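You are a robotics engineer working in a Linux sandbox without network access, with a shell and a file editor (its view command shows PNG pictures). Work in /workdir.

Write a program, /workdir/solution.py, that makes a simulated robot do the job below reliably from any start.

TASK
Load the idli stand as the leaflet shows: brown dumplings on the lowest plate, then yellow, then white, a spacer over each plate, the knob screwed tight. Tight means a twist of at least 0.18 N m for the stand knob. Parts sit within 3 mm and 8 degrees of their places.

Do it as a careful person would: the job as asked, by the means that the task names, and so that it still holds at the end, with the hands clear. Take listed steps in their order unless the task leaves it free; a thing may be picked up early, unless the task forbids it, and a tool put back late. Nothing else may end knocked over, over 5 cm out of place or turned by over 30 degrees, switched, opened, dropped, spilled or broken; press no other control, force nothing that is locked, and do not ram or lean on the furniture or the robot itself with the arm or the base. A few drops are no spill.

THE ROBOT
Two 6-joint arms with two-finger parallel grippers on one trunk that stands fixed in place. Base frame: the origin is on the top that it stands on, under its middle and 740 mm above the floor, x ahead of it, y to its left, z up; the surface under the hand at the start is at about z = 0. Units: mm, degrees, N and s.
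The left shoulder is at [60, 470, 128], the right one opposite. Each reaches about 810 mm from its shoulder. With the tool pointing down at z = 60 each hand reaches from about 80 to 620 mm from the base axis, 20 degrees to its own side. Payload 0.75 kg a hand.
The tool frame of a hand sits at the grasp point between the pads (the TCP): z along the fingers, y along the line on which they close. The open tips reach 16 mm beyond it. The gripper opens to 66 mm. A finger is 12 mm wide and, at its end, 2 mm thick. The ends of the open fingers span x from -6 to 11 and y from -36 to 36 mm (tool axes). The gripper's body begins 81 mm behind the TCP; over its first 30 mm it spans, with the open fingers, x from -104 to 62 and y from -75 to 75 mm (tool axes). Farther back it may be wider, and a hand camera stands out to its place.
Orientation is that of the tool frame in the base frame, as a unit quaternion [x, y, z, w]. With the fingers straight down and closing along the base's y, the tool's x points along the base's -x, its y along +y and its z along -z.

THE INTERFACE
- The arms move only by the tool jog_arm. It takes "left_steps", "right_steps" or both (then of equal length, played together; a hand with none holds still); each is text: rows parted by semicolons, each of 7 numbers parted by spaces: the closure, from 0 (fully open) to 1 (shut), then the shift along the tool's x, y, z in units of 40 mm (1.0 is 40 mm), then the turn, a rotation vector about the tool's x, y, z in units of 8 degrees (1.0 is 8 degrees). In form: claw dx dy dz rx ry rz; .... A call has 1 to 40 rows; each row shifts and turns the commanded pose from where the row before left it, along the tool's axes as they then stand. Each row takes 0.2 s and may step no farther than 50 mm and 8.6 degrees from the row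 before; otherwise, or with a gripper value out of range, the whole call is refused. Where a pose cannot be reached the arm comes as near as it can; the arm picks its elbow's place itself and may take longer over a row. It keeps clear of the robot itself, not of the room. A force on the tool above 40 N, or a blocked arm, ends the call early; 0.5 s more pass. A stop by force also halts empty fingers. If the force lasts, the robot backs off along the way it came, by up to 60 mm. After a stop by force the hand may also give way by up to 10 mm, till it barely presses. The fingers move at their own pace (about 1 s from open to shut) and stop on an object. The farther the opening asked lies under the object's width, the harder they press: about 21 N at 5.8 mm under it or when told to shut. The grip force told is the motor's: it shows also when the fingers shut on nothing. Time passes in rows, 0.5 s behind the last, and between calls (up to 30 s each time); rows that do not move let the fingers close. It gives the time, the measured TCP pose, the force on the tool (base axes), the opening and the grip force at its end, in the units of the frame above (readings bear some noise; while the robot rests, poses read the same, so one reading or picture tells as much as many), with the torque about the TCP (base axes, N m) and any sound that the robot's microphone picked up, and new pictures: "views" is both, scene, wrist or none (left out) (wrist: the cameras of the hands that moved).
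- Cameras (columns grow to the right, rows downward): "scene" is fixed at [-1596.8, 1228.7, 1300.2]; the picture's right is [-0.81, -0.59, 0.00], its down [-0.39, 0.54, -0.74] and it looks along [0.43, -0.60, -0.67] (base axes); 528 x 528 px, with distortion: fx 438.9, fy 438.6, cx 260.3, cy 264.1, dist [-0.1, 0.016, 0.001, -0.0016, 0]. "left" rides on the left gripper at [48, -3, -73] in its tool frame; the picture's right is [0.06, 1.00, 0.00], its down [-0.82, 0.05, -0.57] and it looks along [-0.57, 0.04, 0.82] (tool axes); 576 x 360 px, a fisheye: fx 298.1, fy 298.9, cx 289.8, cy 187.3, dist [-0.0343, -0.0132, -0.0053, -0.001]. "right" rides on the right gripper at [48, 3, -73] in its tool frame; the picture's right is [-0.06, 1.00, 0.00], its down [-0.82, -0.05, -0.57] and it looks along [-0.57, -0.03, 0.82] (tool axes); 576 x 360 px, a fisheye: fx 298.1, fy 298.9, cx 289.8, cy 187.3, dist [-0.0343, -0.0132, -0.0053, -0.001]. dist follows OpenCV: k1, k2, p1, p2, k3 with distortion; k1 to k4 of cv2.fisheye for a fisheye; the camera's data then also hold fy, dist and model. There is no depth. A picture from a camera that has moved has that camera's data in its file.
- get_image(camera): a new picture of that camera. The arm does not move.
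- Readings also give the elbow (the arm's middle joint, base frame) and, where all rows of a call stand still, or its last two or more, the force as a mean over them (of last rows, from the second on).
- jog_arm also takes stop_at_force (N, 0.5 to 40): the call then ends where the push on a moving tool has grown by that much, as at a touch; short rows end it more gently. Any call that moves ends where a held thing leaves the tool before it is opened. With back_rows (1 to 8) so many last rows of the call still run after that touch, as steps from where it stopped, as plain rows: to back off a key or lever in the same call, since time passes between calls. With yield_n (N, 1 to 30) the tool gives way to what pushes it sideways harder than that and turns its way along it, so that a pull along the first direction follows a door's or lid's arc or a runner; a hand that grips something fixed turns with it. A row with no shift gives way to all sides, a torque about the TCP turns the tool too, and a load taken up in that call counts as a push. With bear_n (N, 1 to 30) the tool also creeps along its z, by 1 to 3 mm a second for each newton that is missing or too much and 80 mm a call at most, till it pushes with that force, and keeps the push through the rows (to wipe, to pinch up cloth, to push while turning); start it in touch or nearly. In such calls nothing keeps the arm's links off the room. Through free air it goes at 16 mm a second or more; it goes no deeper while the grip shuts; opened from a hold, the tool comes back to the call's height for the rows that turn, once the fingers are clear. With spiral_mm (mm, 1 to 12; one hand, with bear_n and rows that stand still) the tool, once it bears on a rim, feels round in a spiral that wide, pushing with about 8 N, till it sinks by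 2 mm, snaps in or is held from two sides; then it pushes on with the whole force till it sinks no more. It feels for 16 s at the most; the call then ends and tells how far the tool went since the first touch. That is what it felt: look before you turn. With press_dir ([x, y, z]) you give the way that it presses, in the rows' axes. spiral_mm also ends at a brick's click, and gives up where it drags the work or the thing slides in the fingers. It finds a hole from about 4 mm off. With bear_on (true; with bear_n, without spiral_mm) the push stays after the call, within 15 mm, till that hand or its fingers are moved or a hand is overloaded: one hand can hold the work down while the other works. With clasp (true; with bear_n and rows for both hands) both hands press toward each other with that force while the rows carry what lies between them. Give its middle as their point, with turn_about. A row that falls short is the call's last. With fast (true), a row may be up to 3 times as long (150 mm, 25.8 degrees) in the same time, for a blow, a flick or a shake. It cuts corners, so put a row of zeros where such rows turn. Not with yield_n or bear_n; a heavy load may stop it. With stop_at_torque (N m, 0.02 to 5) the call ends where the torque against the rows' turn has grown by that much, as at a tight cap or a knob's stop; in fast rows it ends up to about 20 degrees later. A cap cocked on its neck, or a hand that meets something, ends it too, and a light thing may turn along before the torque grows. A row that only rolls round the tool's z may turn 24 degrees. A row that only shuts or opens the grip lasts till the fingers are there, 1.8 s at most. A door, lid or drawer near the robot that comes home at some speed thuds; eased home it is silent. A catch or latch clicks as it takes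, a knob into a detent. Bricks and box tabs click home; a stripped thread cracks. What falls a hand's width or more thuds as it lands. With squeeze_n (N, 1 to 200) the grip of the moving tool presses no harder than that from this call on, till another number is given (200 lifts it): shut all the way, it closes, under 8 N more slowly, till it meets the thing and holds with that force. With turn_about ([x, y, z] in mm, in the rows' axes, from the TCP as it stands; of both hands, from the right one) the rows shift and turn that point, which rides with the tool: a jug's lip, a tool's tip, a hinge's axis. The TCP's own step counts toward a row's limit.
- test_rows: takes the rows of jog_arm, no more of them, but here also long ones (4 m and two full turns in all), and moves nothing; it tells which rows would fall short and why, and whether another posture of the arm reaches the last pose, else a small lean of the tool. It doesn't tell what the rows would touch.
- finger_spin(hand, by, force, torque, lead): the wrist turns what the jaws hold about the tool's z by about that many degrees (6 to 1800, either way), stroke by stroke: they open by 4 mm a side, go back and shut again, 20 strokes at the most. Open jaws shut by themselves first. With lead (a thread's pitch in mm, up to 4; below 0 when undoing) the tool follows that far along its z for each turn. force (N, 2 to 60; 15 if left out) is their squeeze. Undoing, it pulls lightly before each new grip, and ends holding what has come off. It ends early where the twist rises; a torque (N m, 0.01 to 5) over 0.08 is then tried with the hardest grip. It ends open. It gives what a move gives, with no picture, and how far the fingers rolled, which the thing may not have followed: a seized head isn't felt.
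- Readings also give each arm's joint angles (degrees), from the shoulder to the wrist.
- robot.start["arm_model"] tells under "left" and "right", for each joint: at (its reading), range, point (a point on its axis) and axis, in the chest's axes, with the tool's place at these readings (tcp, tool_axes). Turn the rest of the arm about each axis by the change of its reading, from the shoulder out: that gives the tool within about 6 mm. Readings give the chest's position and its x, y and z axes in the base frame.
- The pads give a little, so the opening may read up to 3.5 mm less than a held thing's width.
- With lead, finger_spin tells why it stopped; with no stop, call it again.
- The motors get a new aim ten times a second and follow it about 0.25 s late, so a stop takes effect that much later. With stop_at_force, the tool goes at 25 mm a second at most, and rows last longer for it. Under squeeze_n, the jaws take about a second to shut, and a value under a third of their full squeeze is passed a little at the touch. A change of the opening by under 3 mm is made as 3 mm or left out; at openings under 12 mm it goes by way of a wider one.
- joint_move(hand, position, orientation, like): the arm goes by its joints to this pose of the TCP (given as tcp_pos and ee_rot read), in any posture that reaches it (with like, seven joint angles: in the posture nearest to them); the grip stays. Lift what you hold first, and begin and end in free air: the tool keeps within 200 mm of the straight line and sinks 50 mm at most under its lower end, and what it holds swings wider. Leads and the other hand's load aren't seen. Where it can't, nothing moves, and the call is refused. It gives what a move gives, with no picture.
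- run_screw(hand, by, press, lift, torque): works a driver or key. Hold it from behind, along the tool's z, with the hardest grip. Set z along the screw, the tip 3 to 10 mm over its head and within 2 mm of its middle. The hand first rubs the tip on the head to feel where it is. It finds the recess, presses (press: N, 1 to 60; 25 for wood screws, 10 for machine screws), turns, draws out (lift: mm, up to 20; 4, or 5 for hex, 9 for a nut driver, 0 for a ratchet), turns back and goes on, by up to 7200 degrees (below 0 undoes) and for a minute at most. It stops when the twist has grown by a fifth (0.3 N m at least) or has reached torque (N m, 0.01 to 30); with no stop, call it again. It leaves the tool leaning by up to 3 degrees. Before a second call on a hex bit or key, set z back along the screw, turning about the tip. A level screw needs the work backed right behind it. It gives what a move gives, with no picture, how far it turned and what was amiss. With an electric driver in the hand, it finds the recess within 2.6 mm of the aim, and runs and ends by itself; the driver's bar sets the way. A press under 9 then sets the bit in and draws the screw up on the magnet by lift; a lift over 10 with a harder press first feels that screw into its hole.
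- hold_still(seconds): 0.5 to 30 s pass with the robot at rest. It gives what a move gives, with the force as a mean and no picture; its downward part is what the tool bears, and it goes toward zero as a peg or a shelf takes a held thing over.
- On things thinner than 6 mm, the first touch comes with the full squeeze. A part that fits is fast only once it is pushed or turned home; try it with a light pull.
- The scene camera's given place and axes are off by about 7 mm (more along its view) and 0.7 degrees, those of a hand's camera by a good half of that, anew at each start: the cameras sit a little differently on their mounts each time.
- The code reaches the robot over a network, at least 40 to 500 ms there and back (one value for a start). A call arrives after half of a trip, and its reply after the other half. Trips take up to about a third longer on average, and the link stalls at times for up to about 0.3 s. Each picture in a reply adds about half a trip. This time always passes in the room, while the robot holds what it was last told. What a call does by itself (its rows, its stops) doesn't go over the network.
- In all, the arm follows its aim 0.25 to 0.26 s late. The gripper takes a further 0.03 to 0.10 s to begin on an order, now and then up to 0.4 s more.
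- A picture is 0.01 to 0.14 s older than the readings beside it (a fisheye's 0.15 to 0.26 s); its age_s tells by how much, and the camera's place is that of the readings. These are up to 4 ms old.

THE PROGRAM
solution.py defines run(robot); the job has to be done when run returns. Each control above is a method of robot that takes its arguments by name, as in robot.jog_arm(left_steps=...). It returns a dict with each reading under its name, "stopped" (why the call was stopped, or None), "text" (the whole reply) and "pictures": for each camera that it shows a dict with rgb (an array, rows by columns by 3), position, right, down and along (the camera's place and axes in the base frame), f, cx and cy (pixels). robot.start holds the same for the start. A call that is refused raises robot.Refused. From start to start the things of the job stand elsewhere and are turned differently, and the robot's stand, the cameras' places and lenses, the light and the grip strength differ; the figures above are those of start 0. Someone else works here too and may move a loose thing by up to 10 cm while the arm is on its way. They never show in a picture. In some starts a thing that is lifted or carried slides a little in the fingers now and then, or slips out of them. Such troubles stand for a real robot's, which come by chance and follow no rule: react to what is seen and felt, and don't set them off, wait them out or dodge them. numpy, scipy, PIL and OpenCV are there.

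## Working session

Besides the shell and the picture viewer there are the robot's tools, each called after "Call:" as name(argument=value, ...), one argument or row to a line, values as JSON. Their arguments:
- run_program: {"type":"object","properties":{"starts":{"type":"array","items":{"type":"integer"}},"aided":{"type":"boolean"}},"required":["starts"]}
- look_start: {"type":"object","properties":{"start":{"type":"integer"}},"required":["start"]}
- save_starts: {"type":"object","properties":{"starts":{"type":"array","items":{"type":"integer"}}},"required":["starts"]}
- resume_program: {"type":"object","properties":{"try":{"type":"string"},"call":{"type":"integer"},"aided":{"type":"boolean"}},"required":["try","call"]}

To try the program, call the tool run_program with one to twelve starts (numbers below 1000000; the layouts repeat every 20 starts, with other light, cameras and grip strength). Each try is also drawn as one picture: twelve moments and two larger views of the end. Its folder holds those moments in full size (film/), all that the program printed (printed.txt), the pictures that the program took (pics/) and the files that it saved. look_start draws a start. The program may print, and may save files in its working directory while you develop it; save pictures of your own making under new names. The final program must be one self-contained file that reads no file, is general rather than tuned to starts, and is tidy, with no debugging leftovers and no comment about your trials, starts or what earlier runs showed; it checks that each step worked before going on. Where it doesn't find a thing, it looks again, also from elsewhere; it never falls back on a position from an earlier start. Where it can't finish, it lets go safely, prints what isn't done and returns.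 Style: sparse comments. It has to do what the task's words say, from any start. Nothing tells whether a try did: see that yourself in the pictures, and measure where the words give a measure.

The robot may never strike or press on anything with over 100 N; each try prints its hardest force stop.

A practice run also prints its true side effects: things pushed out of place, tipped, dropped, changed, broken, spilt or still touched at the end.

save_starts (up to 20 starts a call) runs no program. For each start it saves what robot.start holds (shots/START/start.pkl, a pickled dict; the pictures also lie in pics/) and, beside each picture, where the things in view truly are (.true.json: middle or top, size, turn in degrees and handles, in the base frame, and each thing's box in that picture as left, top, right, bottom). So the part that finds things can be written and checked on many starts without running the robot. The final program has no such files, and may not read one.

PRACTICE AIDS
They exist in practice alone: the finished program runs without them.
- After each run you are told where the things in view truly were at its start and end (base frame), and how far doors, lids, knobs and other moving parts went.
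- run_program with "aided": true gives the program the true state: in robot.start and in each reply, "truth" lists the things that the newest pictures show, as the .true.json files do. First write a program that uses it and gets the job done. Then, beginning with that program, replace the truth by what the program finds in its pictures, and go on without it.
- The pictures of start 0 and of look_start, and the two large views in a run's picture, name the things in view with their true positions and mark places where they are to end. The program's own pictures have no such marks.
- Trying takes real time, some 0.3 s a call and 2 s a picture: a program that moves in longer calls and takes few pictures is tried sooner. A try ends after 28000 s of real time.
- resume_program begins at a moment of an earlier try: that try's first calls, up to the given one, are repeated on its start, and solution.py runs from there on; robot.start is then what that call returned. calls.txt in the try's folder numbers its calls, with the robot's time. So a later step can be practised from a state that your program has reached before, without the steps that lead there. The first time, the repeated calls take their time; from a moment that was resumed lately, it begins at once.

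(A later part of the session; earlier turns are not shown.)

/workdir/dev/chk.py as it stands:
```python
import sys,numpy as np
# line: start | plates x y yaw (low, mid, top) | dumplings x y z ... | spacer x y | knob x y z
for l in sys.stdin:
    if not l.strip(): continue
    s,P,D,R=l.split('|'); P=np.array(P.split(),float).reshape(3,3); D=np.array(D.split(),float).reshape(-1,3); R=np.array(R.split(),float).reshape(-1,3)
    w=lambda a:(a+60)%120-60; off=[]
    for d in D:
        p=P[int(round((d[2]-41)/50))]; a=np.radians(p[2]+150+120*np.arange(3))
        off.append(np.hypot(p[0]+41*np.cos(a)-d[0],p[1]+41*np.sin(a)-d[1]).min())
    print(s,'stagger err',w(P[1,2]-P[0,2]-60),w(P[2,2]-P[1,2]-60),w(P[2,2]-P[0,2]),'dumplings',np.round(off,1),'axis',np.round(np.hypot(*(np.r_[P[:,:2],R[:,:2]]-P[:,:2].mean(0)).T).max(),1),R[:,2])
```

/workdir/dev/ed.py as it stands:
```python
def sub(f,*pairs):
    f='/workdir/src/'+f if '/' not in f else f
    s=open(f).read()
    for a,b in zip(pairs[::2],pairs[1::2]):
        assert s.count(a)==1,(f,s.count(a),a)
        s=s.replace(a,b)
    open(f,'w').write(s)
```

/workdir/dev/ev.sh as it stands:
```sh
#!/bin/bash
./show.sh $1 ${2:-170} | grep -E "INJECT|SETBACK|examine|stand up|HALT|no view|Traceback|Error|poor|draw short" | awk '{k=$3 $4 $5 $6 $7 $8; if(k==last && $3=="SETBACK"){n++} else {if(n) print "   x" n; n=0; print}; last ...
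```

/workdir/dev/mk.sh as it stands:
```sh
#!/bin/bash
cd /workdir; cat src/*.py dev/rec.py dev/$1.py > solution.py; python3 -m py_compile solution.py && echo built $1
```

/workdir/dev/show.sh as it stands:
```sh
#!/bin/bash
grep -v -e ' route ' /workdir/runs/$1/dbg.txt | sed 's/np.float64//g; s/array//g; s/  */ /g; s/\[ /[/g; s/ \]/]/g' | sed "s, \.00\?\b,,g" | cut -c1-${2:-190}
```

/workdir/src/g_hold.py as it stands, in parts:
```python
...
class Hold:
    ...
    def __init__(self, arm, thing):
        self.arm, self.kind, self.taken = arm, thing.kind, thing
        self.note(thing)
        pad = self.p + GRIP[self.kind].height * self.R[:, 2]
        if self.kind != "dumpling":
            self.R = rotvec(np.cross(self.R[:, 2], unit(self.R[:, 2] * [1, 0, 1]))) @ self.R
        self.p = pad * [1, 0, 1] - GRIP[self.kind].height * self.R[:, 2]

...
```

```bash
cd /workdir/dev; ./show.sh 041_start231 150 | awk '$1>600 && $1<880' | grep -v -e settled | cut -c1-150 | head -90
```

```text
603 993.3 inhand dumpling [-0.18 0.84 -0.09] [-0. 0. 0.] 0.55 0.55 T(-2.4 0.9 1.5 t0)
603 993.3 sight right plate [0.35 -0.05 0.] 0.68 0.71 -92.85 8 0.62 T(-0.3 1.3 0.0 y-0 t3)
611 1003.4 leave dumpling [0.93 0.25 0.05] miss [0.83 0.2 0.] T(-1.5 -0.1 1.4 t1)
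615 1008.2 sight right plate [-0.21 0.44 0.] 0.74 0.72 -93.48 8 -0.01 T(-0.2 0.4 0.0 y-0 t0)
615 1008.2 refind dumpling [-0.53 0.02 0.] 0.81 1.00 T(-0.8 1.0 0.4 t0)
615 1008.2 RESULT white [-0.53 0.02 0.] white off -1.0 0.9 z 141 tilt 0
615 1008.2 SNAP 615 14
615 1008.2 choose right dumpling 15.92 15.64 35.00 45.00 0
619 1016.0 refind dumpling [-0.26 -0.13 0.] 0.90 1.00 T(-0.0 -0.1 0.3 t0)
621 1021.2 shut 33.10 [-0.81 0.45 -1.29]
624 1024.4 inhand dumpling [-0.23 0.41 -0.3] [-0. 0. -0.] 0.75 0.75 T(0.1 -0.3 -0.6 t0)
628 1031.2 inhand dumpling [-0.1 -0.46 0.21] [-0. -0. 0.] 0.45 0.45 T(-0.5 0.8 0.2 t1)
628 1031.2 sight right plate [0.35 0.27 0.] 0.57 0.74 -93.52 8 -0.04 T(-0.5 0.3 0.0 y-0 t0)
632 1037.1 leave dumpling [-0.6 0.64 0.53] miss [-0.53 0.71 0.] T(-1.2 0.7 -0.3 t1)
636 1041.9 sight right plate [-0.38 -0.13 0.] 0.74 0.87 -94.06 10 0.35 T(0.0 0.3 0.0 y0 t0)
636 1041.9 refind dumpling [-0.23 1.2 0.] 0.75 1.00 T(0.2 -0.0 1.6 t0)
636 1041.9 RESULT white [-0.23 1.2 0.] white off -0.1 1.0 z 142 tilt 0
636 1041.9 SNAP 636 15
640 1047.0 sight right plate [0. -0.09 0.] 0.86 1.00 -93.71 12 0.09 T(-0.2 0.4 0.0 y-0 t0)
642 1049.0 sight left plate [0.22 2.35 0.] 0.64 1.00 -93.64 11 -0.10 T(-0.3 -1.9 0.0 y-0 t0)
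642 1049.0 inspect [1.27 0.73 0.] 0.51 1.00 white off 0.1 0.1 z 142 tilt 0
642 1049.0 inspect [-0.11 0.4 0.] 0.78 1.00 white off -1.0 -0.1 z 142 tilt 0
642 1049.0 inspect [-0.31 1.29 0.] 0.79 1.00 white off -0.1 1.0 z 142 tilt 0
642 1049.0 choose right spacer 13.58 15.97 65.00 60.00 33
646 1055.4 refind spacer [0.33 0.02 0.] 0.93 1.00 T(0.0 -0.1 0.0 t0)
649 1060.5 shut 16.60 [0.88 1.39 0.65]
652 1063.7 inhand spacer [0.01 0.67 -0.08] [0. 0.17 -0.] 0.84 0.84 T(0.0 -0.9 0.2 t1)
656 1070.6 inhand spacer [-0.15 -0.02 0.12] [0. -0.7 0.] 0.81 0.81 T(0.4 0.2 -0.2 t0)
658 1072.5 sight left plate [0.21 2.41 0.] 0.60 1.00 -93.59 11 -0.41 T(-0.3 -2.0 0.0 y-0 t0)
662 1078.7 probe 14 [-0.44 1.02 0.24] 176.56 T(0.2 0.3 -0.6 t0) T(-0.2 1.4 0.0 t0)
663 1080.3 down [0.28 2.04 1.56]
664 1081.8 down [0.35 2.46 1.48]
664 1081.8 leave spacer [0.47 2.57 1.49] miss [0.35 2.46 1.48] T(0.4 -0.1 -0.5 t1)
668 1086.6 on rod spacer [-0.06 1.46 0.15] 0.65 1.00 29.08 [0. 0.28 -0.88] T(0.9 0.9 -0.2 t0)
668 1086.6 SNAP 668 16
672 1092.2 sight right plate [0.74 1.3 0.] 0.84 1.00 -93.82 12 -0.08 T(-0.8 -0.0 0.0 y-0 t0)
674 1094.2 sight left plate [-0.23 2.14 0.] 0.66 1.00 -93.72 11 -1.97 T(-0.5 -2.1 0.0 y-0 t0)
674 1094.2 inspect [1.33 0.6 0.] 0.55 1.00 white off 1.1 0.1 z 142 tilt 0
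674 1094.2 inspect [-0. 0. 0.] 0.77 1.00 white off 0.0 -0.1 z 142 tilt 0
674 1094.2 inspect [-0.22 1.18 0.] 0.80 1.00 white off -0.1 2.0 z 142 tilt 0
674 1094.2 choose right knob 15.25 15.55 -40.00 60.00 0
678 1103.1 refind knob [0. 0. 0.] 0.71 1.00 T(0.0 -0.3 0.5 t0)
683 1110.5 shut 29.90 [0.01 -0.7 -0.43]
686 1113.7 inhand knob [1.13 0.59 -0.25] [0. 4.4 -0.88] 0.90 0.90 T(0.1 -0.8 0.2 t0)
690 1124.5 inhand knob [0.11 0.15 -1.08] [-0.14 0.65 -1.87] 0.80 0.80 T(0.3 1.4 -1.3 t4)
692 1126.5 sight left plate [-0.15 2.16 0.] 0.63 1.00 -93.79 11 -1.73 T(-0.6 -2.1 0.0 y-0 t0)
698 1134.8 probe 14 [-0.84 -1.06 9.99] 183.50 T(0.9 1.9 -1.0 t6) T(0.2 1.0 0.0 t0)
699 1136.2 probe 19 [-0.94 -1.56 11.23] 179.74 T(-0.0 1.4 -1.2 t6) T(0.2 1.0 0.0 t0)
702 1139.4 inhand knob [0.08 -0.2 -0.08] [0.02 0.38 0.26] 0.81 0.81 T(0.5 1.8 -1.0 t5)
704 1141.4 sight left plate [-0.03 2.36 0.] 0.65 1.00 -93.86 11 -1.62 T(0.2 -1.2 0.0 y-0 t0)
710 1149.6 probe 14 [-0.75 -0.19 8.56] 184.78 T(-0.1 2.0 -1.3 t6) T(0.2 1.0 0.0 t0)
711 1151.1 probe 19 [-0.95 -1. 11.3] 182.53 T(0.0 1.8 -1.0 t6) T(0.2 1.0 0.0 t0)
714 1154.3 inhand knob [0.03 0.21 0.36] [-0.05 -0.04 -0.53] 0.81 0.81 T(0.4 2.0 -1.5 t5)
716 1156.3 sight left plate [0.08 2.55 0.] 0.66 1.00 -93.69 11 -1.69 T(0.1 -1.4 0.0 y-0 t0)
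723 1165.7 probe 14 [0.06 -0.4 8.92] 185.43 T(0.8 1.2 -0.9 t6) T(0.2 1.0 0.0 t0)
724 1167.2 probe 19 [0.05 -0.3 13.85] 185.37 T(0.8 2.0 -0.9 t6) T(0.2 1.0 0.0 t0)
727 1170.4 inhand knob [0.02 -0.28 -0.14] [-0.01 0.14 -0.14] 0.80 0.80 T(-0.1 1.8 -1.2 t5)
729 1172.4 sight left plate [0.16 2.49 0.] 0.65 1.00 -93.63 11 -2.45 T(0.1 -1.5 0.0 y-0 t0)
736 1181.8 probe 14 [0.07 0.3 12.4] 185.92 T(-0.0 1.2 -1.4 t6) T(0.2 1.0 0.0 t0)
739 1185.0 inhand knob [-0.01 0.01 -0.29] [0.06 0.11 0.67] 0.84 0.84 T(0.2 1.7 -0.8 t6)
741 1186.9 sight left plate [0.04 2.44 0.] 0.65 1.00 -93.78 11 -2.05 T(0.2 -1.4 0.0 y-0 t0)
744 1191.9 probe 14 [-0.59 0.41 10.2] 185.62 T(-0.1 1.3 -1.1 t6) T(0.2 1.0 0.0 t0)
747 1195.1 inhand knob [0.01 0.32 0.16] [-0.09 -0.06 -0.95] 0.83 0.83 T(0.4 1.2 -1.3 t5)
749 1197.1 sight left plate [0.07 2.63 0.] 0.66 1.00 -93.69 11 -1.87 T(0.2 -1.6 0.0 y-0 t0)
753 1203.3 probe 14 [-0.75 0.72 6.04] 179.69 T(0.9 1.3 -1.2 t6) T(0.2 1.0 0.0 t0)
754 1204.8 probe 19 [-0.86 0.52 11.09] 179.75 T(1.0 1.4 -1.3 t6) T(0.2 1.0 0.0 t0)
757 1208.1 inhand knob [0.09 -0.04 -0.06] [-0. 0.43 -0.04] 0.78 0.78 T(1.1 1.4 -1.2 t5)
759 1210.1 sight left plate [-0.03 2.45 0.] 0.66 1.00 -93.89 12 -1.81 T(0.3 -1.4 0.0 y-0 t0)
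762 1215.2 probe 14 [0.72 0.66 9.72] 186.00 T(0.3 1.4 -1.5 t6) T(0.2 1.0 0.0 t0)
763 1216.7 probe 19 [0.52 0.46 14.79] 186.08 T(0.5 1.5 -1.6 t7) T(0.2 1.0 0.0 t0)
766 1219.9 inhand knob [-0.04 -0.06 0.05] [0.09 -0.13 0.89] 0.80 0.80 T(-0.0 1.8 -1.3 t5)
768 1221.9 sight left plate [0.02 2.25 0.] 0.64 1.00 -93.71 11 -1.86 T(0.2 -1.2 0.0 y-0 t0)
775 1231.2 probe 14 [-0.6 -1.22 12.12] 185.64 T(0.6 1.5 -1.1 t7) T(0.2 1.0 0.0 t0)
778 1234.4 inhand knob [-0.06 0.32 0.05] [-0. -0.3 -0.02] 0.80 0.80 T(1.1 1.4 -1.3 t6)
780 1236.4 sight left plate [-0.09 2.43 0.] 0.65 1.00 -93.73 12 -1.80 T(0.4 -1.3 0.0 y-0 t0)
788 1246.6 probe 14 [-0.56 -0.26 11.85] 185.38 T(0.6 1.2 -0.9 t7) T(0.2 1.0 0.0 t0)
791 1249.8 inhand knob [-0. -0.43 0.2] [0.05 -0.06 0.49] 0.85 0.85 T(0.5 1.9 -0.9 t5)
793 1251.8 sight left plate [-0.05 2.52 0.] 0.66 1.00 -93.87 11 -1.56 T(0.3 -1.4 0.0 y-0 t0)
796 1256.7 probe 14 [0.26 -0.4 10.24] 183.76 T(0.8 1.9 -1.3 t6) T(0.2 1.0 0.0 t0)
799 1259.9 inhand knob [0.04 0.19 -0.46] [0.62 0.58 6.05] 0.77 0.75 T(0.0 2.2 -1.7 t5)
801 1261.9 sight left plate [-0.09 2.55 0.] 0.67 1.00 -93.80 11 -1.60 T(0.3 -1.4 0.0 y-0 t0)
806 1268.9 probe 14 [-0.36 0.65 10.45] 183.97 T(0.5 1.6 -1.5 t6) T(0.2 1.0 0.0 t0)
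809 1272.1 inhand knob [-0.02 -0.25 0.03] [-0.17 -0.21 -1.61] 0.79 0.79 T(0.7 1.7 -0.9 t6)
811 1274.1 sight left plate [-0.07 2.49 0.] 0.66 1.00 -93.80 12 -1.91 T(0.3 -1.4 0.0 y-0 t0)
818 1283.3 probe 14 [0.97 0.25 9.39] 185.77 T(0.1 2.3 -1.3 t6) T(0.2 1.0 0.0 t0)
819 1284.7 probe 19 [0.87 0.05 14.31] 185.70 T(0.1 1.4 -1.2 t7) T(0.2 1.0 0.0 t0)
820 1286.8 SETBACK the knob doesn't go on the rod 
825 1295.3 inhand knob [-0.02 0.29 0.65] [-0.2 -0.51 -1.97] 0.90 0.90 T?
826 1298.0 leave knob [217.87 -226.68 6.13] miss [0.18 -0.1 0.] T?
830 1307.0 SNAP 830 16
```

```bash
cd /workdir/runs; for r in 03[1-9]* 04*; do [ -f $r/dbg.txt ] && grep -h "inhand knob" $r/dbg.txt | head -2 | sed 's/  */ /g; s/.*inhand knob//' | tr '\n' '|' | cut -c1-170 | sed "s/^/$r /" && echo " probes $(awk '/choose right knob/{f=1} f&&/ probe 14/{n++} END{print n}' $r/dbg.txt)"; done | grep -A1 '\[' | grep -v '^--' | paste - - | cut -c1-200
```

```text
031_start100  [0.34 0.29 1.55] [ 0.01 1.31 -3.24] 0.72 0.72 T(-0.6 -1.8 1.4 t0)| [-0.06 0.29 0.4 ] [-0.02 -0.27 -0.94] 0.67 0.67 T(-1.1 -2.1 2.3 t1)|	 probes 1
031_start101  [0.68 0.1 1.58] [ 0.01 3.01 -1.68] 0.86 0.86 T(-1.1 -0.3 1.8 t1)| [-0.07 -0.01 0.3 ] [-0.02 -0.35 -0.47] 0.78 0.78 T(-1.2 -1.4 1.4 t4)|	 probes 1
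031_start102  [0.74 0.54 0.48] [ 0. 3.09 -0.02] 0.86 0.86 T(-1.0 0.8 0.7 t0)| [ 0.27 -0.45 -0.56] [-0.04 1.19 -0.68] 0.77 0.77 T(-0.3 -0.2 -1.1 t3)|	 probes 1
031_start104  [-1.33 0.75 -0.57] [-0. -5.22 -1.23] 0.80 0.80 T(0.4 0.2 0.1 t0)| [-0.12 0.05 -0.59] [ 0.02 -0.69 -0.23] 0.68 0.68 T(0.4 0.6 -0.7 t5)|	 probes 1
031_start105  [ 0.86 -0.03 0.87] [ 0. 3.12 -0. ] 0.86 0.86 T(-1.1 0.2 1.1 t1)| [-0.21 0.1 -0.2 ] [ 0.13 -0.7 2.46] 0.67 0.67 T(-0.3 -1.1 -0.1 t3)|	 probes 1
031_start112  [0.84 0.77 1.15] [-0. 2.42 -1.28] 0.79 0.77 T(-0.1 -1.2 1.2 t0)| [0.09 0.33 0.16] [-0.11 0.17 -2.38] 0.74 0.74 T(0.0 -0.8 1.3 t2)|	 probes 1
032_start103  [ 1.16 0.55 -0.13] [ 0. 4.22 -1.21] 0.87 0.87 T(-0.1 0.2 0.4 t0)| [ 0. -0.53 0.25] [ 0. -0.06 0.01] 0.75 0.75 T(-0.3 0.6 -0.1 t4)|	 probes 1
032_start109  [ 1.33 0.29 -0.4 ] [ 0. 4.67 -0.13] 0.83 0.83 T(-0.0 0.6 -1.1 t0)| [-0.03 -0.19 0.64] [ 0.03 -0.29 0.35] 0.74 0.74 T(-0.1 0.1 0.2 t4)|	 probes 1
032_start110  [ 0.93 -0.05 0.11] [-0. 3.33 0.21] 0.81 0.81 T(-0.2 -1.1 -0.2 t1)| [-0.01 0.29 0.14] [-0.06 -0.05 -1.03] 0.72 0.72 T(0.4 -0.3 1.0 t3)|	 probes 1
032_start111  [0.79 0.34 1.36] [ 0.01 2.76 -2.12] 0.81 0.81 T(-0.9 -1.0 1.2 t1)| [-0.43 0.44 -0.31] [-0.08 -1.42 -1.89] 0.75 0.75 T(-0.9 -0.9 1.4 t3)|	 probes 1
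033_start106  [0.5 0.94 1.25] [-0. 1.77 -2.34] 0.80 0.80 T(-0.6 0.7 1.8 t1)| [ 0.09 -0.24 -1.2 ] [-0.02 0.37 -0.53] 0.78 0.78 T(0.5 -0.6 0.8 t3)|	 probes 1
033_start110  [ 0.2 -0.66 0.82] [ 0. 0.73 -0.06] 0.71 0.71 T(0.0 -1.6 1.9 t1)| [0.02 0.62 0.97] [-0.03 0.18 -3.46] 0.72 0.72 T(-0.3 -1.5 2.3 t1)|	 probes 1
033_start113  [0.82 0.35 0.21] [-0.01 3.27 0.84] 0.87 0.87 T(-0.4 0.4 0.6 t0)| [ 0.28 0.08 -0.3 ] [-0.01 1.18 -0.2 ] 0.80 0.80 T(-0.3 -0.2 0.1 t3)|	 probes 1
033_start114  [ 0.99 -0.15 1.15] [ 0. 2.74 -0.79] 0.80 0.77 T(-0.8 -1.1 1.1 t1)| [ 0.28 0.51 -0.69] [0.03 0.99 0.64] 0.77 0.77 T(-1.0 0.2 0.7 t3)|	 probes 1
033_start116  [0.66 0.15 0.69] [ 0. 2.58 -1.05] 0.84 0.84 T(-0.2 -0.6 1.1 t0)| [ 0.16 0.23 -0.03] [-0.04 0.58 -0.94] 0.74 0.74 T(-1.4 -0.7 1.1 t3)|	 probes 1
034_start115  [ 0.76 -0.54 0.7 ] [ 0. 2.9 -0.54] 0.83 0.83 T(-0.9 -0.4 0.2 t0)| [-0.09 0.72 -0.39] [-0.02 -0.27 -0.49] 0.71 0.71 T(-0.5 -0.9 0.4 t3)|	 probes 1
034_start117  [ 0.86 -0.26 1.08] [-0. 3.41 -1.3 ] 0.85 0.85 T(-0.7 -0.4 1.0 t0)| [ 0.05 -0.77 -0.59] [18.89 -1.43 0.18] 0.82 0.72 T(0.6 0.4 0.1 t90)|	 probes 1
034_start119  [ 1.27 -0.76 -0.08] [-0.01 3.79 -2.29] 0.93 0.90 T(0.3 0.4 0.4 t1)| [-0.08 0.57 0.39] [-0.02 -0.39 -0.34] 0.76 0.76 T(-0.3 -0.4 0.7 t4)|	 probes 1
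035_start118  [0.68 0.17 1.02] [-0.01 2.04 -1.59] 0.79 0.77 T(-0.2 -1.8 1.0 t0)| [-0.02 0.65 0.83] [ -0.37 -0.35 -10.16] 0.74 0.71 T(-0.7 -0.9 1.6 t2)|	 probes 1
036_start122  [ 1.03 -0.21 0.27] [-0. 3.5 0.91] 0.86 0.86 T(-0.1 0.3 0.2 t0)| [-3.99 -0.47 2.31] [ -0.25 -12.37 -3.93] 0.43 0.32 T(-5.7 -1.4 17.0 t53)|	 probes 2
036_start127  [ 0.93 -0.07 0.38] [ 0. 3.42 -3.86] 0.88 0.88 T(0.1 -0.5 0.7 t1)| [-2.98 0.79 0.25] [ -0.14 -11.13 -1.12] 0.82 0.75 T(-0.3 -1.2 1.2 t3)|	 probes 
036_start128  [0.95 0.58 1.15] [-0. 2.92 -1.74] 0.90 0.87 T(0.0 0.0 1.7 t0)|	 probes 
039_start125  [ 1.31 0.23 -1.45] [ 0.01 4.15 -1.83] 0.86 0.86 T(-0.0 -0.3 -0.5 t0)| [-0.12 -0.17 0.29] [ 0.22 -0.44 3.25] 0.74 0.74 T(0.2 0.4 0.1 t4)|	 probes 1
041_start225  [ 1.14 0.08 -1.31] [0. 4.57 0.92] 0.90 0.90 T(-0.1 -0.4 -0.9 t0)| [-2.6 1.2 -0.02] [ -0.54 -11.91 -3.76] 0.78 0.73 T(0.5 -0.3 -0.3 t5)|	 probes 1
041_start226  [ 0.98 0.34 -0.69] [-0. 4. 0.78] 0.87 0.87 T(-0.1 0.5 -0.8 t0)| [-0.03 0.35 -0.2 ] [-0.05 -0.09 -0.73] 0.82 0.82 T(-0.4 0.4 -0.7 t4)|	 probes 1
041_start228  [ 1.1 0.06 -0.05] [-0.01 4.22 -1.61] 0.92 0.92 T(0.6 0.1 1.0 t1)| [ 0.14 0.13 -0.12] [-0.06 0.6 -0.69] 0.80 0.80 T(-0.0 0.1 -0.1 t4)|	 probes 1
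041_start229  [ 0.93 -0.06 0.18] [ 0. 2.86 -0.17] 0.83 0.80 T(-0.3 -0.9 0.1 t0)| [0.1 0.29 0.47] [0. 0.32 0.03] 0.80 0.80 T(-0.5 -0.7 0.7 t3)|	 probes 1
041_start230  [ 1.23 -0.27 -0.25] [0. 4.24 0.18] 0.85 0.85 T(0.2 -0.7 -0.0 t0)| [-0.05 0.88 0.59] [ 0.01 -0.31 0.1 ] 0.74 0.74 T(0.4 -0.3 0.3 t4)|	 probes 1
041_start231  [ 1.13 0.59 -0.25] [ 0. 4.4 -0.88] 0.90 0.90 T(0.1 -0.8 0.2 t0)| [ 0.11 0.15 -1.08] [-0.14 0.65 -1.87] 0.80 0.80 T(0.3 1.4 -1.3 t4)|	 probes 13
041_start232  [ 0.88 -0.21 0.57] [-0. 3.11 -0.6 ] 0.85 0.85 T(-0.6 -1.2 0.7 t1)| [0.22 0.54 0.42] [-0.03 0.69 -0.57] 0.77 0.77 T(-0.1 -0.3 1.0 t3)|	 probes 1
041_start233  [ 0.93 -0.04 0.94] [-0.01 3.72 0.57] 0.84 0.84 T(-0.0 0.5 1.1 t0)| [-0.36 0.79 0.17] [-0.04 -1.41 -0.76] 0.72 0.72 T(-0.1 -1.2 1.1 t3)|	 probes 1
042_start226  [ 1.26 -0. -0.87] [-0. 4.25 0.25] 0.84 0.84 T(0.4 0.5 -0.9 t0)| [ 0.13 0.3 -0.81] [0.06 0.67 0.9 ] 0.79 0.79 T(0.6 0.9 -1.5 t4)|	 probes 2
```

Call:
resume_program(
  try="041_start233",
  call=711,
  aided=true,
)

```text
start 233: the program ran to its end; ended at 1363 s after 235 calls; force stops 0; side effects: none; picture: runs/043_start233/film.png
truly, at the start (base frame, mm): idli stand middle [313.0, 34.0, 92.0], turned -114.0 degrees; idli plate middle [251.0, 229.0, 18.0], turned -89.0 degrees; brass spacer middle [420.0, -121.0, 15.0], turned -91.0 degrees; brown dumpling middle [213.0, -134.0, 23.0], turned -91.0 degrees; brown dumpling middle [280.0, -210.0, 23.0], turned -91.0 degrees; brown dumpling middle [347.0, -287.0, 23.0], turned -91.0 degrees; idli plate middle [248.0, 393.0, 18.0], turned -89.0 degrees; brass spacer middle [419.0, -176.0, 15.0], turned -91.0 degrees; yellow dumpling middle [282.0, -135.0, 23.0], turned -91.0 degrees; yellow dumpling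 middle [349.0, -212.0, 23.0], turned -91.0 degrees; yellow dumpling middle [209.0, -284.0, 23.0], turned -91.0 degrees; idli plate middle [392.0, 313.0, 18.0], turned -89.0 degrees; brass spacer middle [418.0, -231.0, 15.0], turned -91.0 degrees; white dumpling middle [351.0, -137.0, 23.0], turned -91.0 degrees; white dumpling middle [211.0, -209.0, 23.0], turned -91.0 degrees; white dumpling middle [278.0, -285.0, 23.0], turned -91.0 degrees
truly, at the end (base frame, mm): idli plate middle [289.0, -17.0, 34.0], turned 111.0 degrees; brown dumpling middle [259.0, 11.0, 41.0], turned 61.0 degrees; idli plate middle [289.0, -16.0, 134.0], turned 108.0 degrees; yellow dumpling middle [322.0, -42.0, 91.0], turned 7.0 degrees; yellow dumpling middle [296.0, 24.0, 91.0], turned 29.0 degrees; idli plate middle [288.0, -17.0, 84.0], turned 50.0 degrees; brass spacer middle [288.0, -17.0, 159.0], turned 89.0 degrees; white dumpling middle [280.0, -56.0, 141.0], turned 56.0 degrees; white dumpling middle [258.0, 11.0, 141.0], turned 132.0 degrees; white dumpling middle [327.0, -4.0, 141.0], turned 65.0 degrees; stand knob middle [289.0, -16.0, 181.0], turned 88.0 degrees; green tray middle [320.0, 312.0, 7.0], turned -89.0 degrees; blue tray middle [313.0, -211.0, 7.0], turned -91.0 degrees
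Setback: a knob is not to be found
```

```bash
cd /workdir/dev; ./show.sh 043_start233 150 | grep -v -e settled -e "wrench" | head -70; python3 chk.py <<'E'
233|289 -17 111 288 -17 50 289 -16 108|259 11 41 322 -42 91 296 24 91 280 -56 141 258 11 141 327 -4 141|288 -17 159 289 -16 181
E
```

```text
 0 0.0 SNAP 711 16
 10 1059.3 on rod knob [-0.27 -0.5 3.05] 0.34 1.00 -3.05 [0. 0.07 -0.16] T?
 22 1079.6 no view right [204.67 82.16 10.] -44.36 -8 270
 44 1113.2 no view right [140. 62.14 10.] -37.32 -8 270
 57 1132.1 SETBACK a knob is not to be found 
 63 1140.2 sight left plate [31.37 -3.3 0.] 0.53 1.00 -161.51 7 0.70 T(-1.0 -0.1 0.0 y-0 t0)
 63 1140.2 SNAP 774 16
 72 1153.3 on rod knob [0.1 0.24 -3.38] 0.80 1.00 0.89 [0. 0.07 -0.11] T(-1.1 -0.3 -1.1 t0)
 72 1153.3 SNAP 783 17
 76 1159.0 sight right plate [-0.43 -0.02 0.] 0.71 0.98 -161.69 11 -0.27 T(-0.6 -0.2 0.0 y-0 t0)
 80 1166.0 on rod knob [3.3 -0.2 1.56] 0.83 1.00 2.52 [0. 0.07 -0.12] T(-3.9 0.0 -6.1 t0)
 85 1170.8 friction 0.06
 91 1176.9 knob grip 30.00 [-0.63 -0.33 -1.1] [290.02 -16.62 186.4]
 93 1180.9 stroke 0.23 [-0.04 0.28 1.91]
 99 1189.2 sight right plate [-0.11 0.16 0.] 0.77 0.99 -117.70 12 0.04 T(-0.5 -0.2 0.0 y-0 t0)
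103 1193.0 on rod knob [0.03 0.59 0.14] 0.76 1.00 9.12 [0. 0.07 -0.1] T(-0.5 -0.8 -0.6 t0)
108 1197.7 friction 0.07
115 1204.5 knob grip 30.00 [0.41 0.22 -0.1] [290.92 -16.04 188.28]
128 1218.9 sight right plate [-1.07 -0.44 0.] 0.70 0.98 -161.40 11 -0.13 T(-0.3 0.2 0.0 y0 t0)
132 1223.5 on rod knob [-2.18 0.03 4.64] 0.85 1.00 5.62 [0. 0.07 -0.14] T(1.9 0.2 -5.1 t0)
137 1229.0 friction 0.06
143 1234.9 knob grip 30.00 [0.17 0.02 -0.69] [289.52 -16.62 186.81]
148 1246.4 press [7.01 -6.68 29.74] [1.4, -1.3, 18.3]
160 1259.7 SNAP 871 17
166 1269.6 sight right plate [-0.36 -0.03 0.] 0.71 0.98 -162.13 11 -0.13 T(-0.8 0.2 0.0 y0 t0)
168 1270.9 sight left plate [-0.07 -0.11 0.] 0.56 1.00 -162.04 8 0.39 T(-0.9 0.3 0.0 y0 t0)
168 1270.9 inspect [-0.5 -2.97 0.] 0.55 0.97 white off -0.5 -3.4 z 141 tilt 0
168 1270.9 inspect [6.13 -3.38 0.] 0.59 0.70 white off 3.0 1.3 z 141 tilt 0
168 1270.9 inspect [3.09 1.73 0.] 0.86 1.00 white off 3.5 2.1 z 141 tilt 0
168 1270.9 choose right dumpling 13.39 13.39 135.00 135.00 0
172 1278.4 sight right plate [-0.18 -0.02 0.] 0.57 0.66 -161.89 8 0.13 T(-0.7 0.2 0.0 y-0 t0)
172 1278.4 refind dumpling [-1.19 -3.07 0.] 0.78 0.74 T(0.0 -0.1 -0.1 t0)
172 1278.4 RESULT white [-1.19 -3.07 0.] white off -0.5 -3.4 z 141 tilt 0
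175 1282.8 shut 33.10 [0.51 -0.27 -0.69]
177 1285.5 leave dumpling [0.45 -0.05 1.22] miss [0.48 0.01 -0.] T(-0.8 -0.1 -0.3 t0)
181 1289.5 sight right plate [0.43 0.11 0.] 0.54 0.68 -161.65 8 0.38 T(-1.4 0.1 0.0 y-0 t0)
181 1289.5 refind dumpling [-0.51 -0.38 0.] 0.76 0.73 T(-0.3 0.1 -0.5 t0)
181 1289.5 RESULT white [-0.51 -0.38 0.] white off 0.5 -0.4 z 141 tilt 0
181 1289.5 choose right dumpling 11.93 11.93 200.00 200.00 -5
186 1296.9 sight right plate [-0.12 -0.37 0.] 0.58 0.85 -161.77 9 -0.32 T(-1.0 0.5 0.0 y-0 t0)
186 1296.9 refind dumpling [3.23 0.91 0.] 0.78 1.00 T(-0.1 0.8 -0.8 t0)
186 1296.9 RESULT white [3.23 0.91 0.] white off 4.0 1.3 z 141 tilt 0
190 1302.1 shut 33.10 [0.2 0.06 -1.01]
192 1304.9 leave dumpling [0.21 -0.1 -0.17] miss [0.08 -0.07 -0.] T(-0.1 -0.2 -0.6 t0)
196 1310.0 sight right plate [0.12 -0.09 0.] 0.60 0.86 -161.63 9 -0.60 T(-0.2 0.5 0.0 y-0 t0)
196 1310.0 refind dumpling [-0.01 -1.1 0.] 0.80 1.00 T(-1.0 0.6 -0.7 t0)
196 1310.0 RESULT white [-0.01 -1.1 0.] white off -1.0 -0.7 z 141 tilt 0
196 1310.0 choose right dumpling 15.41 15.41 75.00 75.00 5
200 1319.3 sight right plate [-0.5 0.09 0.] 0.66 0.86 -162.15 8 0.48 T(0.4 0.5 0.0 y0 t0)
200 1319.3 refind dumpling [3. 1.5 0.] 0.76 1.00 T(0.2 0.1 -0.5 t0)
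200 1319.3 RESULT white [3. 1.5 0.] white off 2.5 1.1 z 141 tilt 0
203 1323.8 shut 32.50 [-0.67 0.52 0.33]
208 1328.9 leave dumpling [0.62 0.45 -0.09] miss [0.65 0.4 -0.] T(0.5 1.1 -0.4 t0)
212 1333.7 sight right plate [0.02 0.24 0.] 0.67 0.86 -162.19 8 0.70 T(0.4 0.3 0.0 y0 t0)
212 1333.7 refind dumpling [1.03 1.3 0.] 0.80 1.00 T(0.1 0.0 -0.4 t0)
212 1333.7 RESULT white [1.03 1.3 0.] white off 0.5 1.1 z 141 tilt 0
217 1339.7 shut 33.60 [0.92 -0.49 0.32]
220 1343.2 leave dumpling [-0.06 0.2 -0.18] miss [-0.03 0.29 -0.] T(0.2 0.1 -0.3 t0)
224 1348.5 sight right plate [0.02 0.06 0.] 0.68 0.86 -162.18 8 0.62 T(0.4 0.3 0.0 y0 t0)
224 1348.5 refind dumpling [0.63 0.35 0.] 0.80 1.00 T(-0.5 -0.0 -0.4 t0)
224 1348.5 RESULT white [0.63 0.35 0.] white off -0.5 0.1 z 141 tilt 0
228 1353.4 sight right plate [0.18 -0.34 0.] 0.72 0.98 -162.20 11 -0.02 T(0.2 0.5 0.0 y0 t0)
230 1354.7 sight left plate [0.22 0.23 0.] 0.56 1.00 -161.74 6 0.14 T(-0.2 0.3 0.0 y-0 t0)
233 1357.8 sight right plate [-0.47 0.28 0.] 0.69 1.00 -162.11 9 0.99 T(0.6 0.3 0.0 y0 t0)
233 1357.8 on rod knob [0.13 0.22 0.23] 0.86 1.00 1.15 [0. 0.07 -0.11] T(0.4 0.1 -0.7 t0)
233 stagger err -1.0 -2.0 -3.0 dumplings [2.9 2.9 1.1 0.5 0.7 1.2] axis 0.7 [159. 181.]
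```

```bash
cd /workdir/dev; python3 - <<'E'
from ed import sub
sub('g_hold.py','''        if self.kind != "dumpling":
            spread.append(2 * tip)''','''        if self.kind in ("plate", "spacer"):
            spread.append(2 * tip)''')
E
./show.sh 041_start228 150 | grep -B8 -A22 "missed by the fingers" | grep -v settled; for r in ../runs/041*; do echo $r; ./ev.sh $(basename $r) 120 | grep SETBACK | cut -c12- | sort | uniq -c | head -8; done
```

```text
449 636.0 sight left plate [-0.15 -0.05 0.] 0.57 1.00 -146.71 7 1.32 T(0.2 0.4 0.0 y0 t0)
449 636.0 inspect [-1.25 0.11 0.] 0.62 1.00 yello off -2.4 0.7 z 92 tilt 0
449 636.0 inspect [-1.11 1.16 0.] 0.90 1.00 yello off -1.5 0.4 z 92 tilt 0
449 636.0 inspect [-0.05 0.38 0.] 0.91 1.00 yello off -0.1 -0.1 z 92 tilt 0
449 636.0 choose right spacer 13.69 15.95 70.00 55.00 33
453 641.2 refind spacer [-0.19 0.22 0.] 0.91 1.00 T(0.6 -0.2 0.0 t0)
456 645.6 shut 0.00 [-0.2 0.83 0.41]
457 647.0 SETBACK the spacer was missed by the fingers 
460 653.9 SNAP 460 10
470 668.3 small 0.05
470 668.3 examine spacer [427.12 -285.61 4.] 3
470 668.3 SNAP 470 10
482 687.1 small 0.94
482 687.1 examine spacer [376.06 -317.59 4.5] 3 [375.93 -316.08 3.64] 3.64 0.00 -22.50 0.94 [4.14 0.05 -0.93] T(-0.0 0.1 0.4 t0)
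482 687.1 SNAP 482 10
485 691.7 sight right plate [-0.01 -0.05 0.] 0.79 0.99 -146.54 12 -0.10 T(0.1 0.4 0.0 y-0 t0)
487 693.0 sight left plate [-0.29 0.6 0.] 0.55 1.00 -146.65 6 0.78 T(0.4 -0.2 0.0 y-0 t0)
487 693.0 inspect [-1. 0.36 0.] 0.65 1.00 yello off -2.4 0.7 z 92 tilt 0
487 693.0 inspect [-1.11 1.11 0.] 0.89 1.00 yello off -1.5 0.4 z 92 tilt 0
487 693.0 inspect [0.06 0.37 0.] 0.90 1.00 yello off -0.1 -0.1 z 92 tilt 0
487 693.0 choose right spacer 13.49 15.95 65.00 55.00 33
491 698.4 refind spacer [-0.49 0.17 0.] 0.91 1.00 T(0.5 -0.1 0.4 t0)
495 703.5 shut 16.90 [0.63 0.51 -0.09]
498 706.2 inhand spacer [-0.88 -0.05 -1.04] [-0. -0.62 0.] 0.72 0.72 T(0.9 0.4 -0.4 t0)
502 712.4 inhand spacer [-0.01 0.18 0.09] [-0. -0.24 -0.] 0.73 0.73 T(0.2 0.9 -1.2 t1)
504 713.7 sight left plate [-0.39 0.6 0.] 0.55 1.00 -146.71 7 0.75 T(0.5 -0.2 0.0 y0 t0)
508 718.9 probe 14 [0.11 -0.42 1.3] 175.58 T(-0.1 0.9 -0.6 t1) T(0.1 0.4 0.0 t0)
509 720.5 down [0.17 -0.77 1.46]
../runs/041_start225
      1 ETBACK the knob beside it is new there 
../runs/041_start226
      3  SETBACK a dumpling is not to be found 
      4  SETBACK the dumpling is not where it was 
      1 ETBACK the knob beside it is new there 
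      2 SETBACK a dumpling is not to be found 
      1 SETBACK the dumpling is not in its well 
../runs/041_start228
      1 ETBACK the spacer was missed by the fingers 
../runs/041_start229
      1 ETBACK the dumpling is not where it was 
      1 ETBACK the knob beside it is new there 
../runs/041_start230
      1 ETBACK the knob beside it is new there 
../runs/041_start231
      2 ETBACK the knob beside it is new there 
      1 SETBACK the knob doesn't go on the rod 
../runs/041_start232
      1 ETBACK the knob beside it is new there 
../runs/041_start233
     14  SETBACK a knob is not to be found 
      1 ETBACK the knob beside it is new there 
      3 SETBACK a knob is not to be found 
      1 SETBACK the fingers missed the knob 
```

```bash
cd /workdir; dev/mk.sh x3
```

```text
built x3
```

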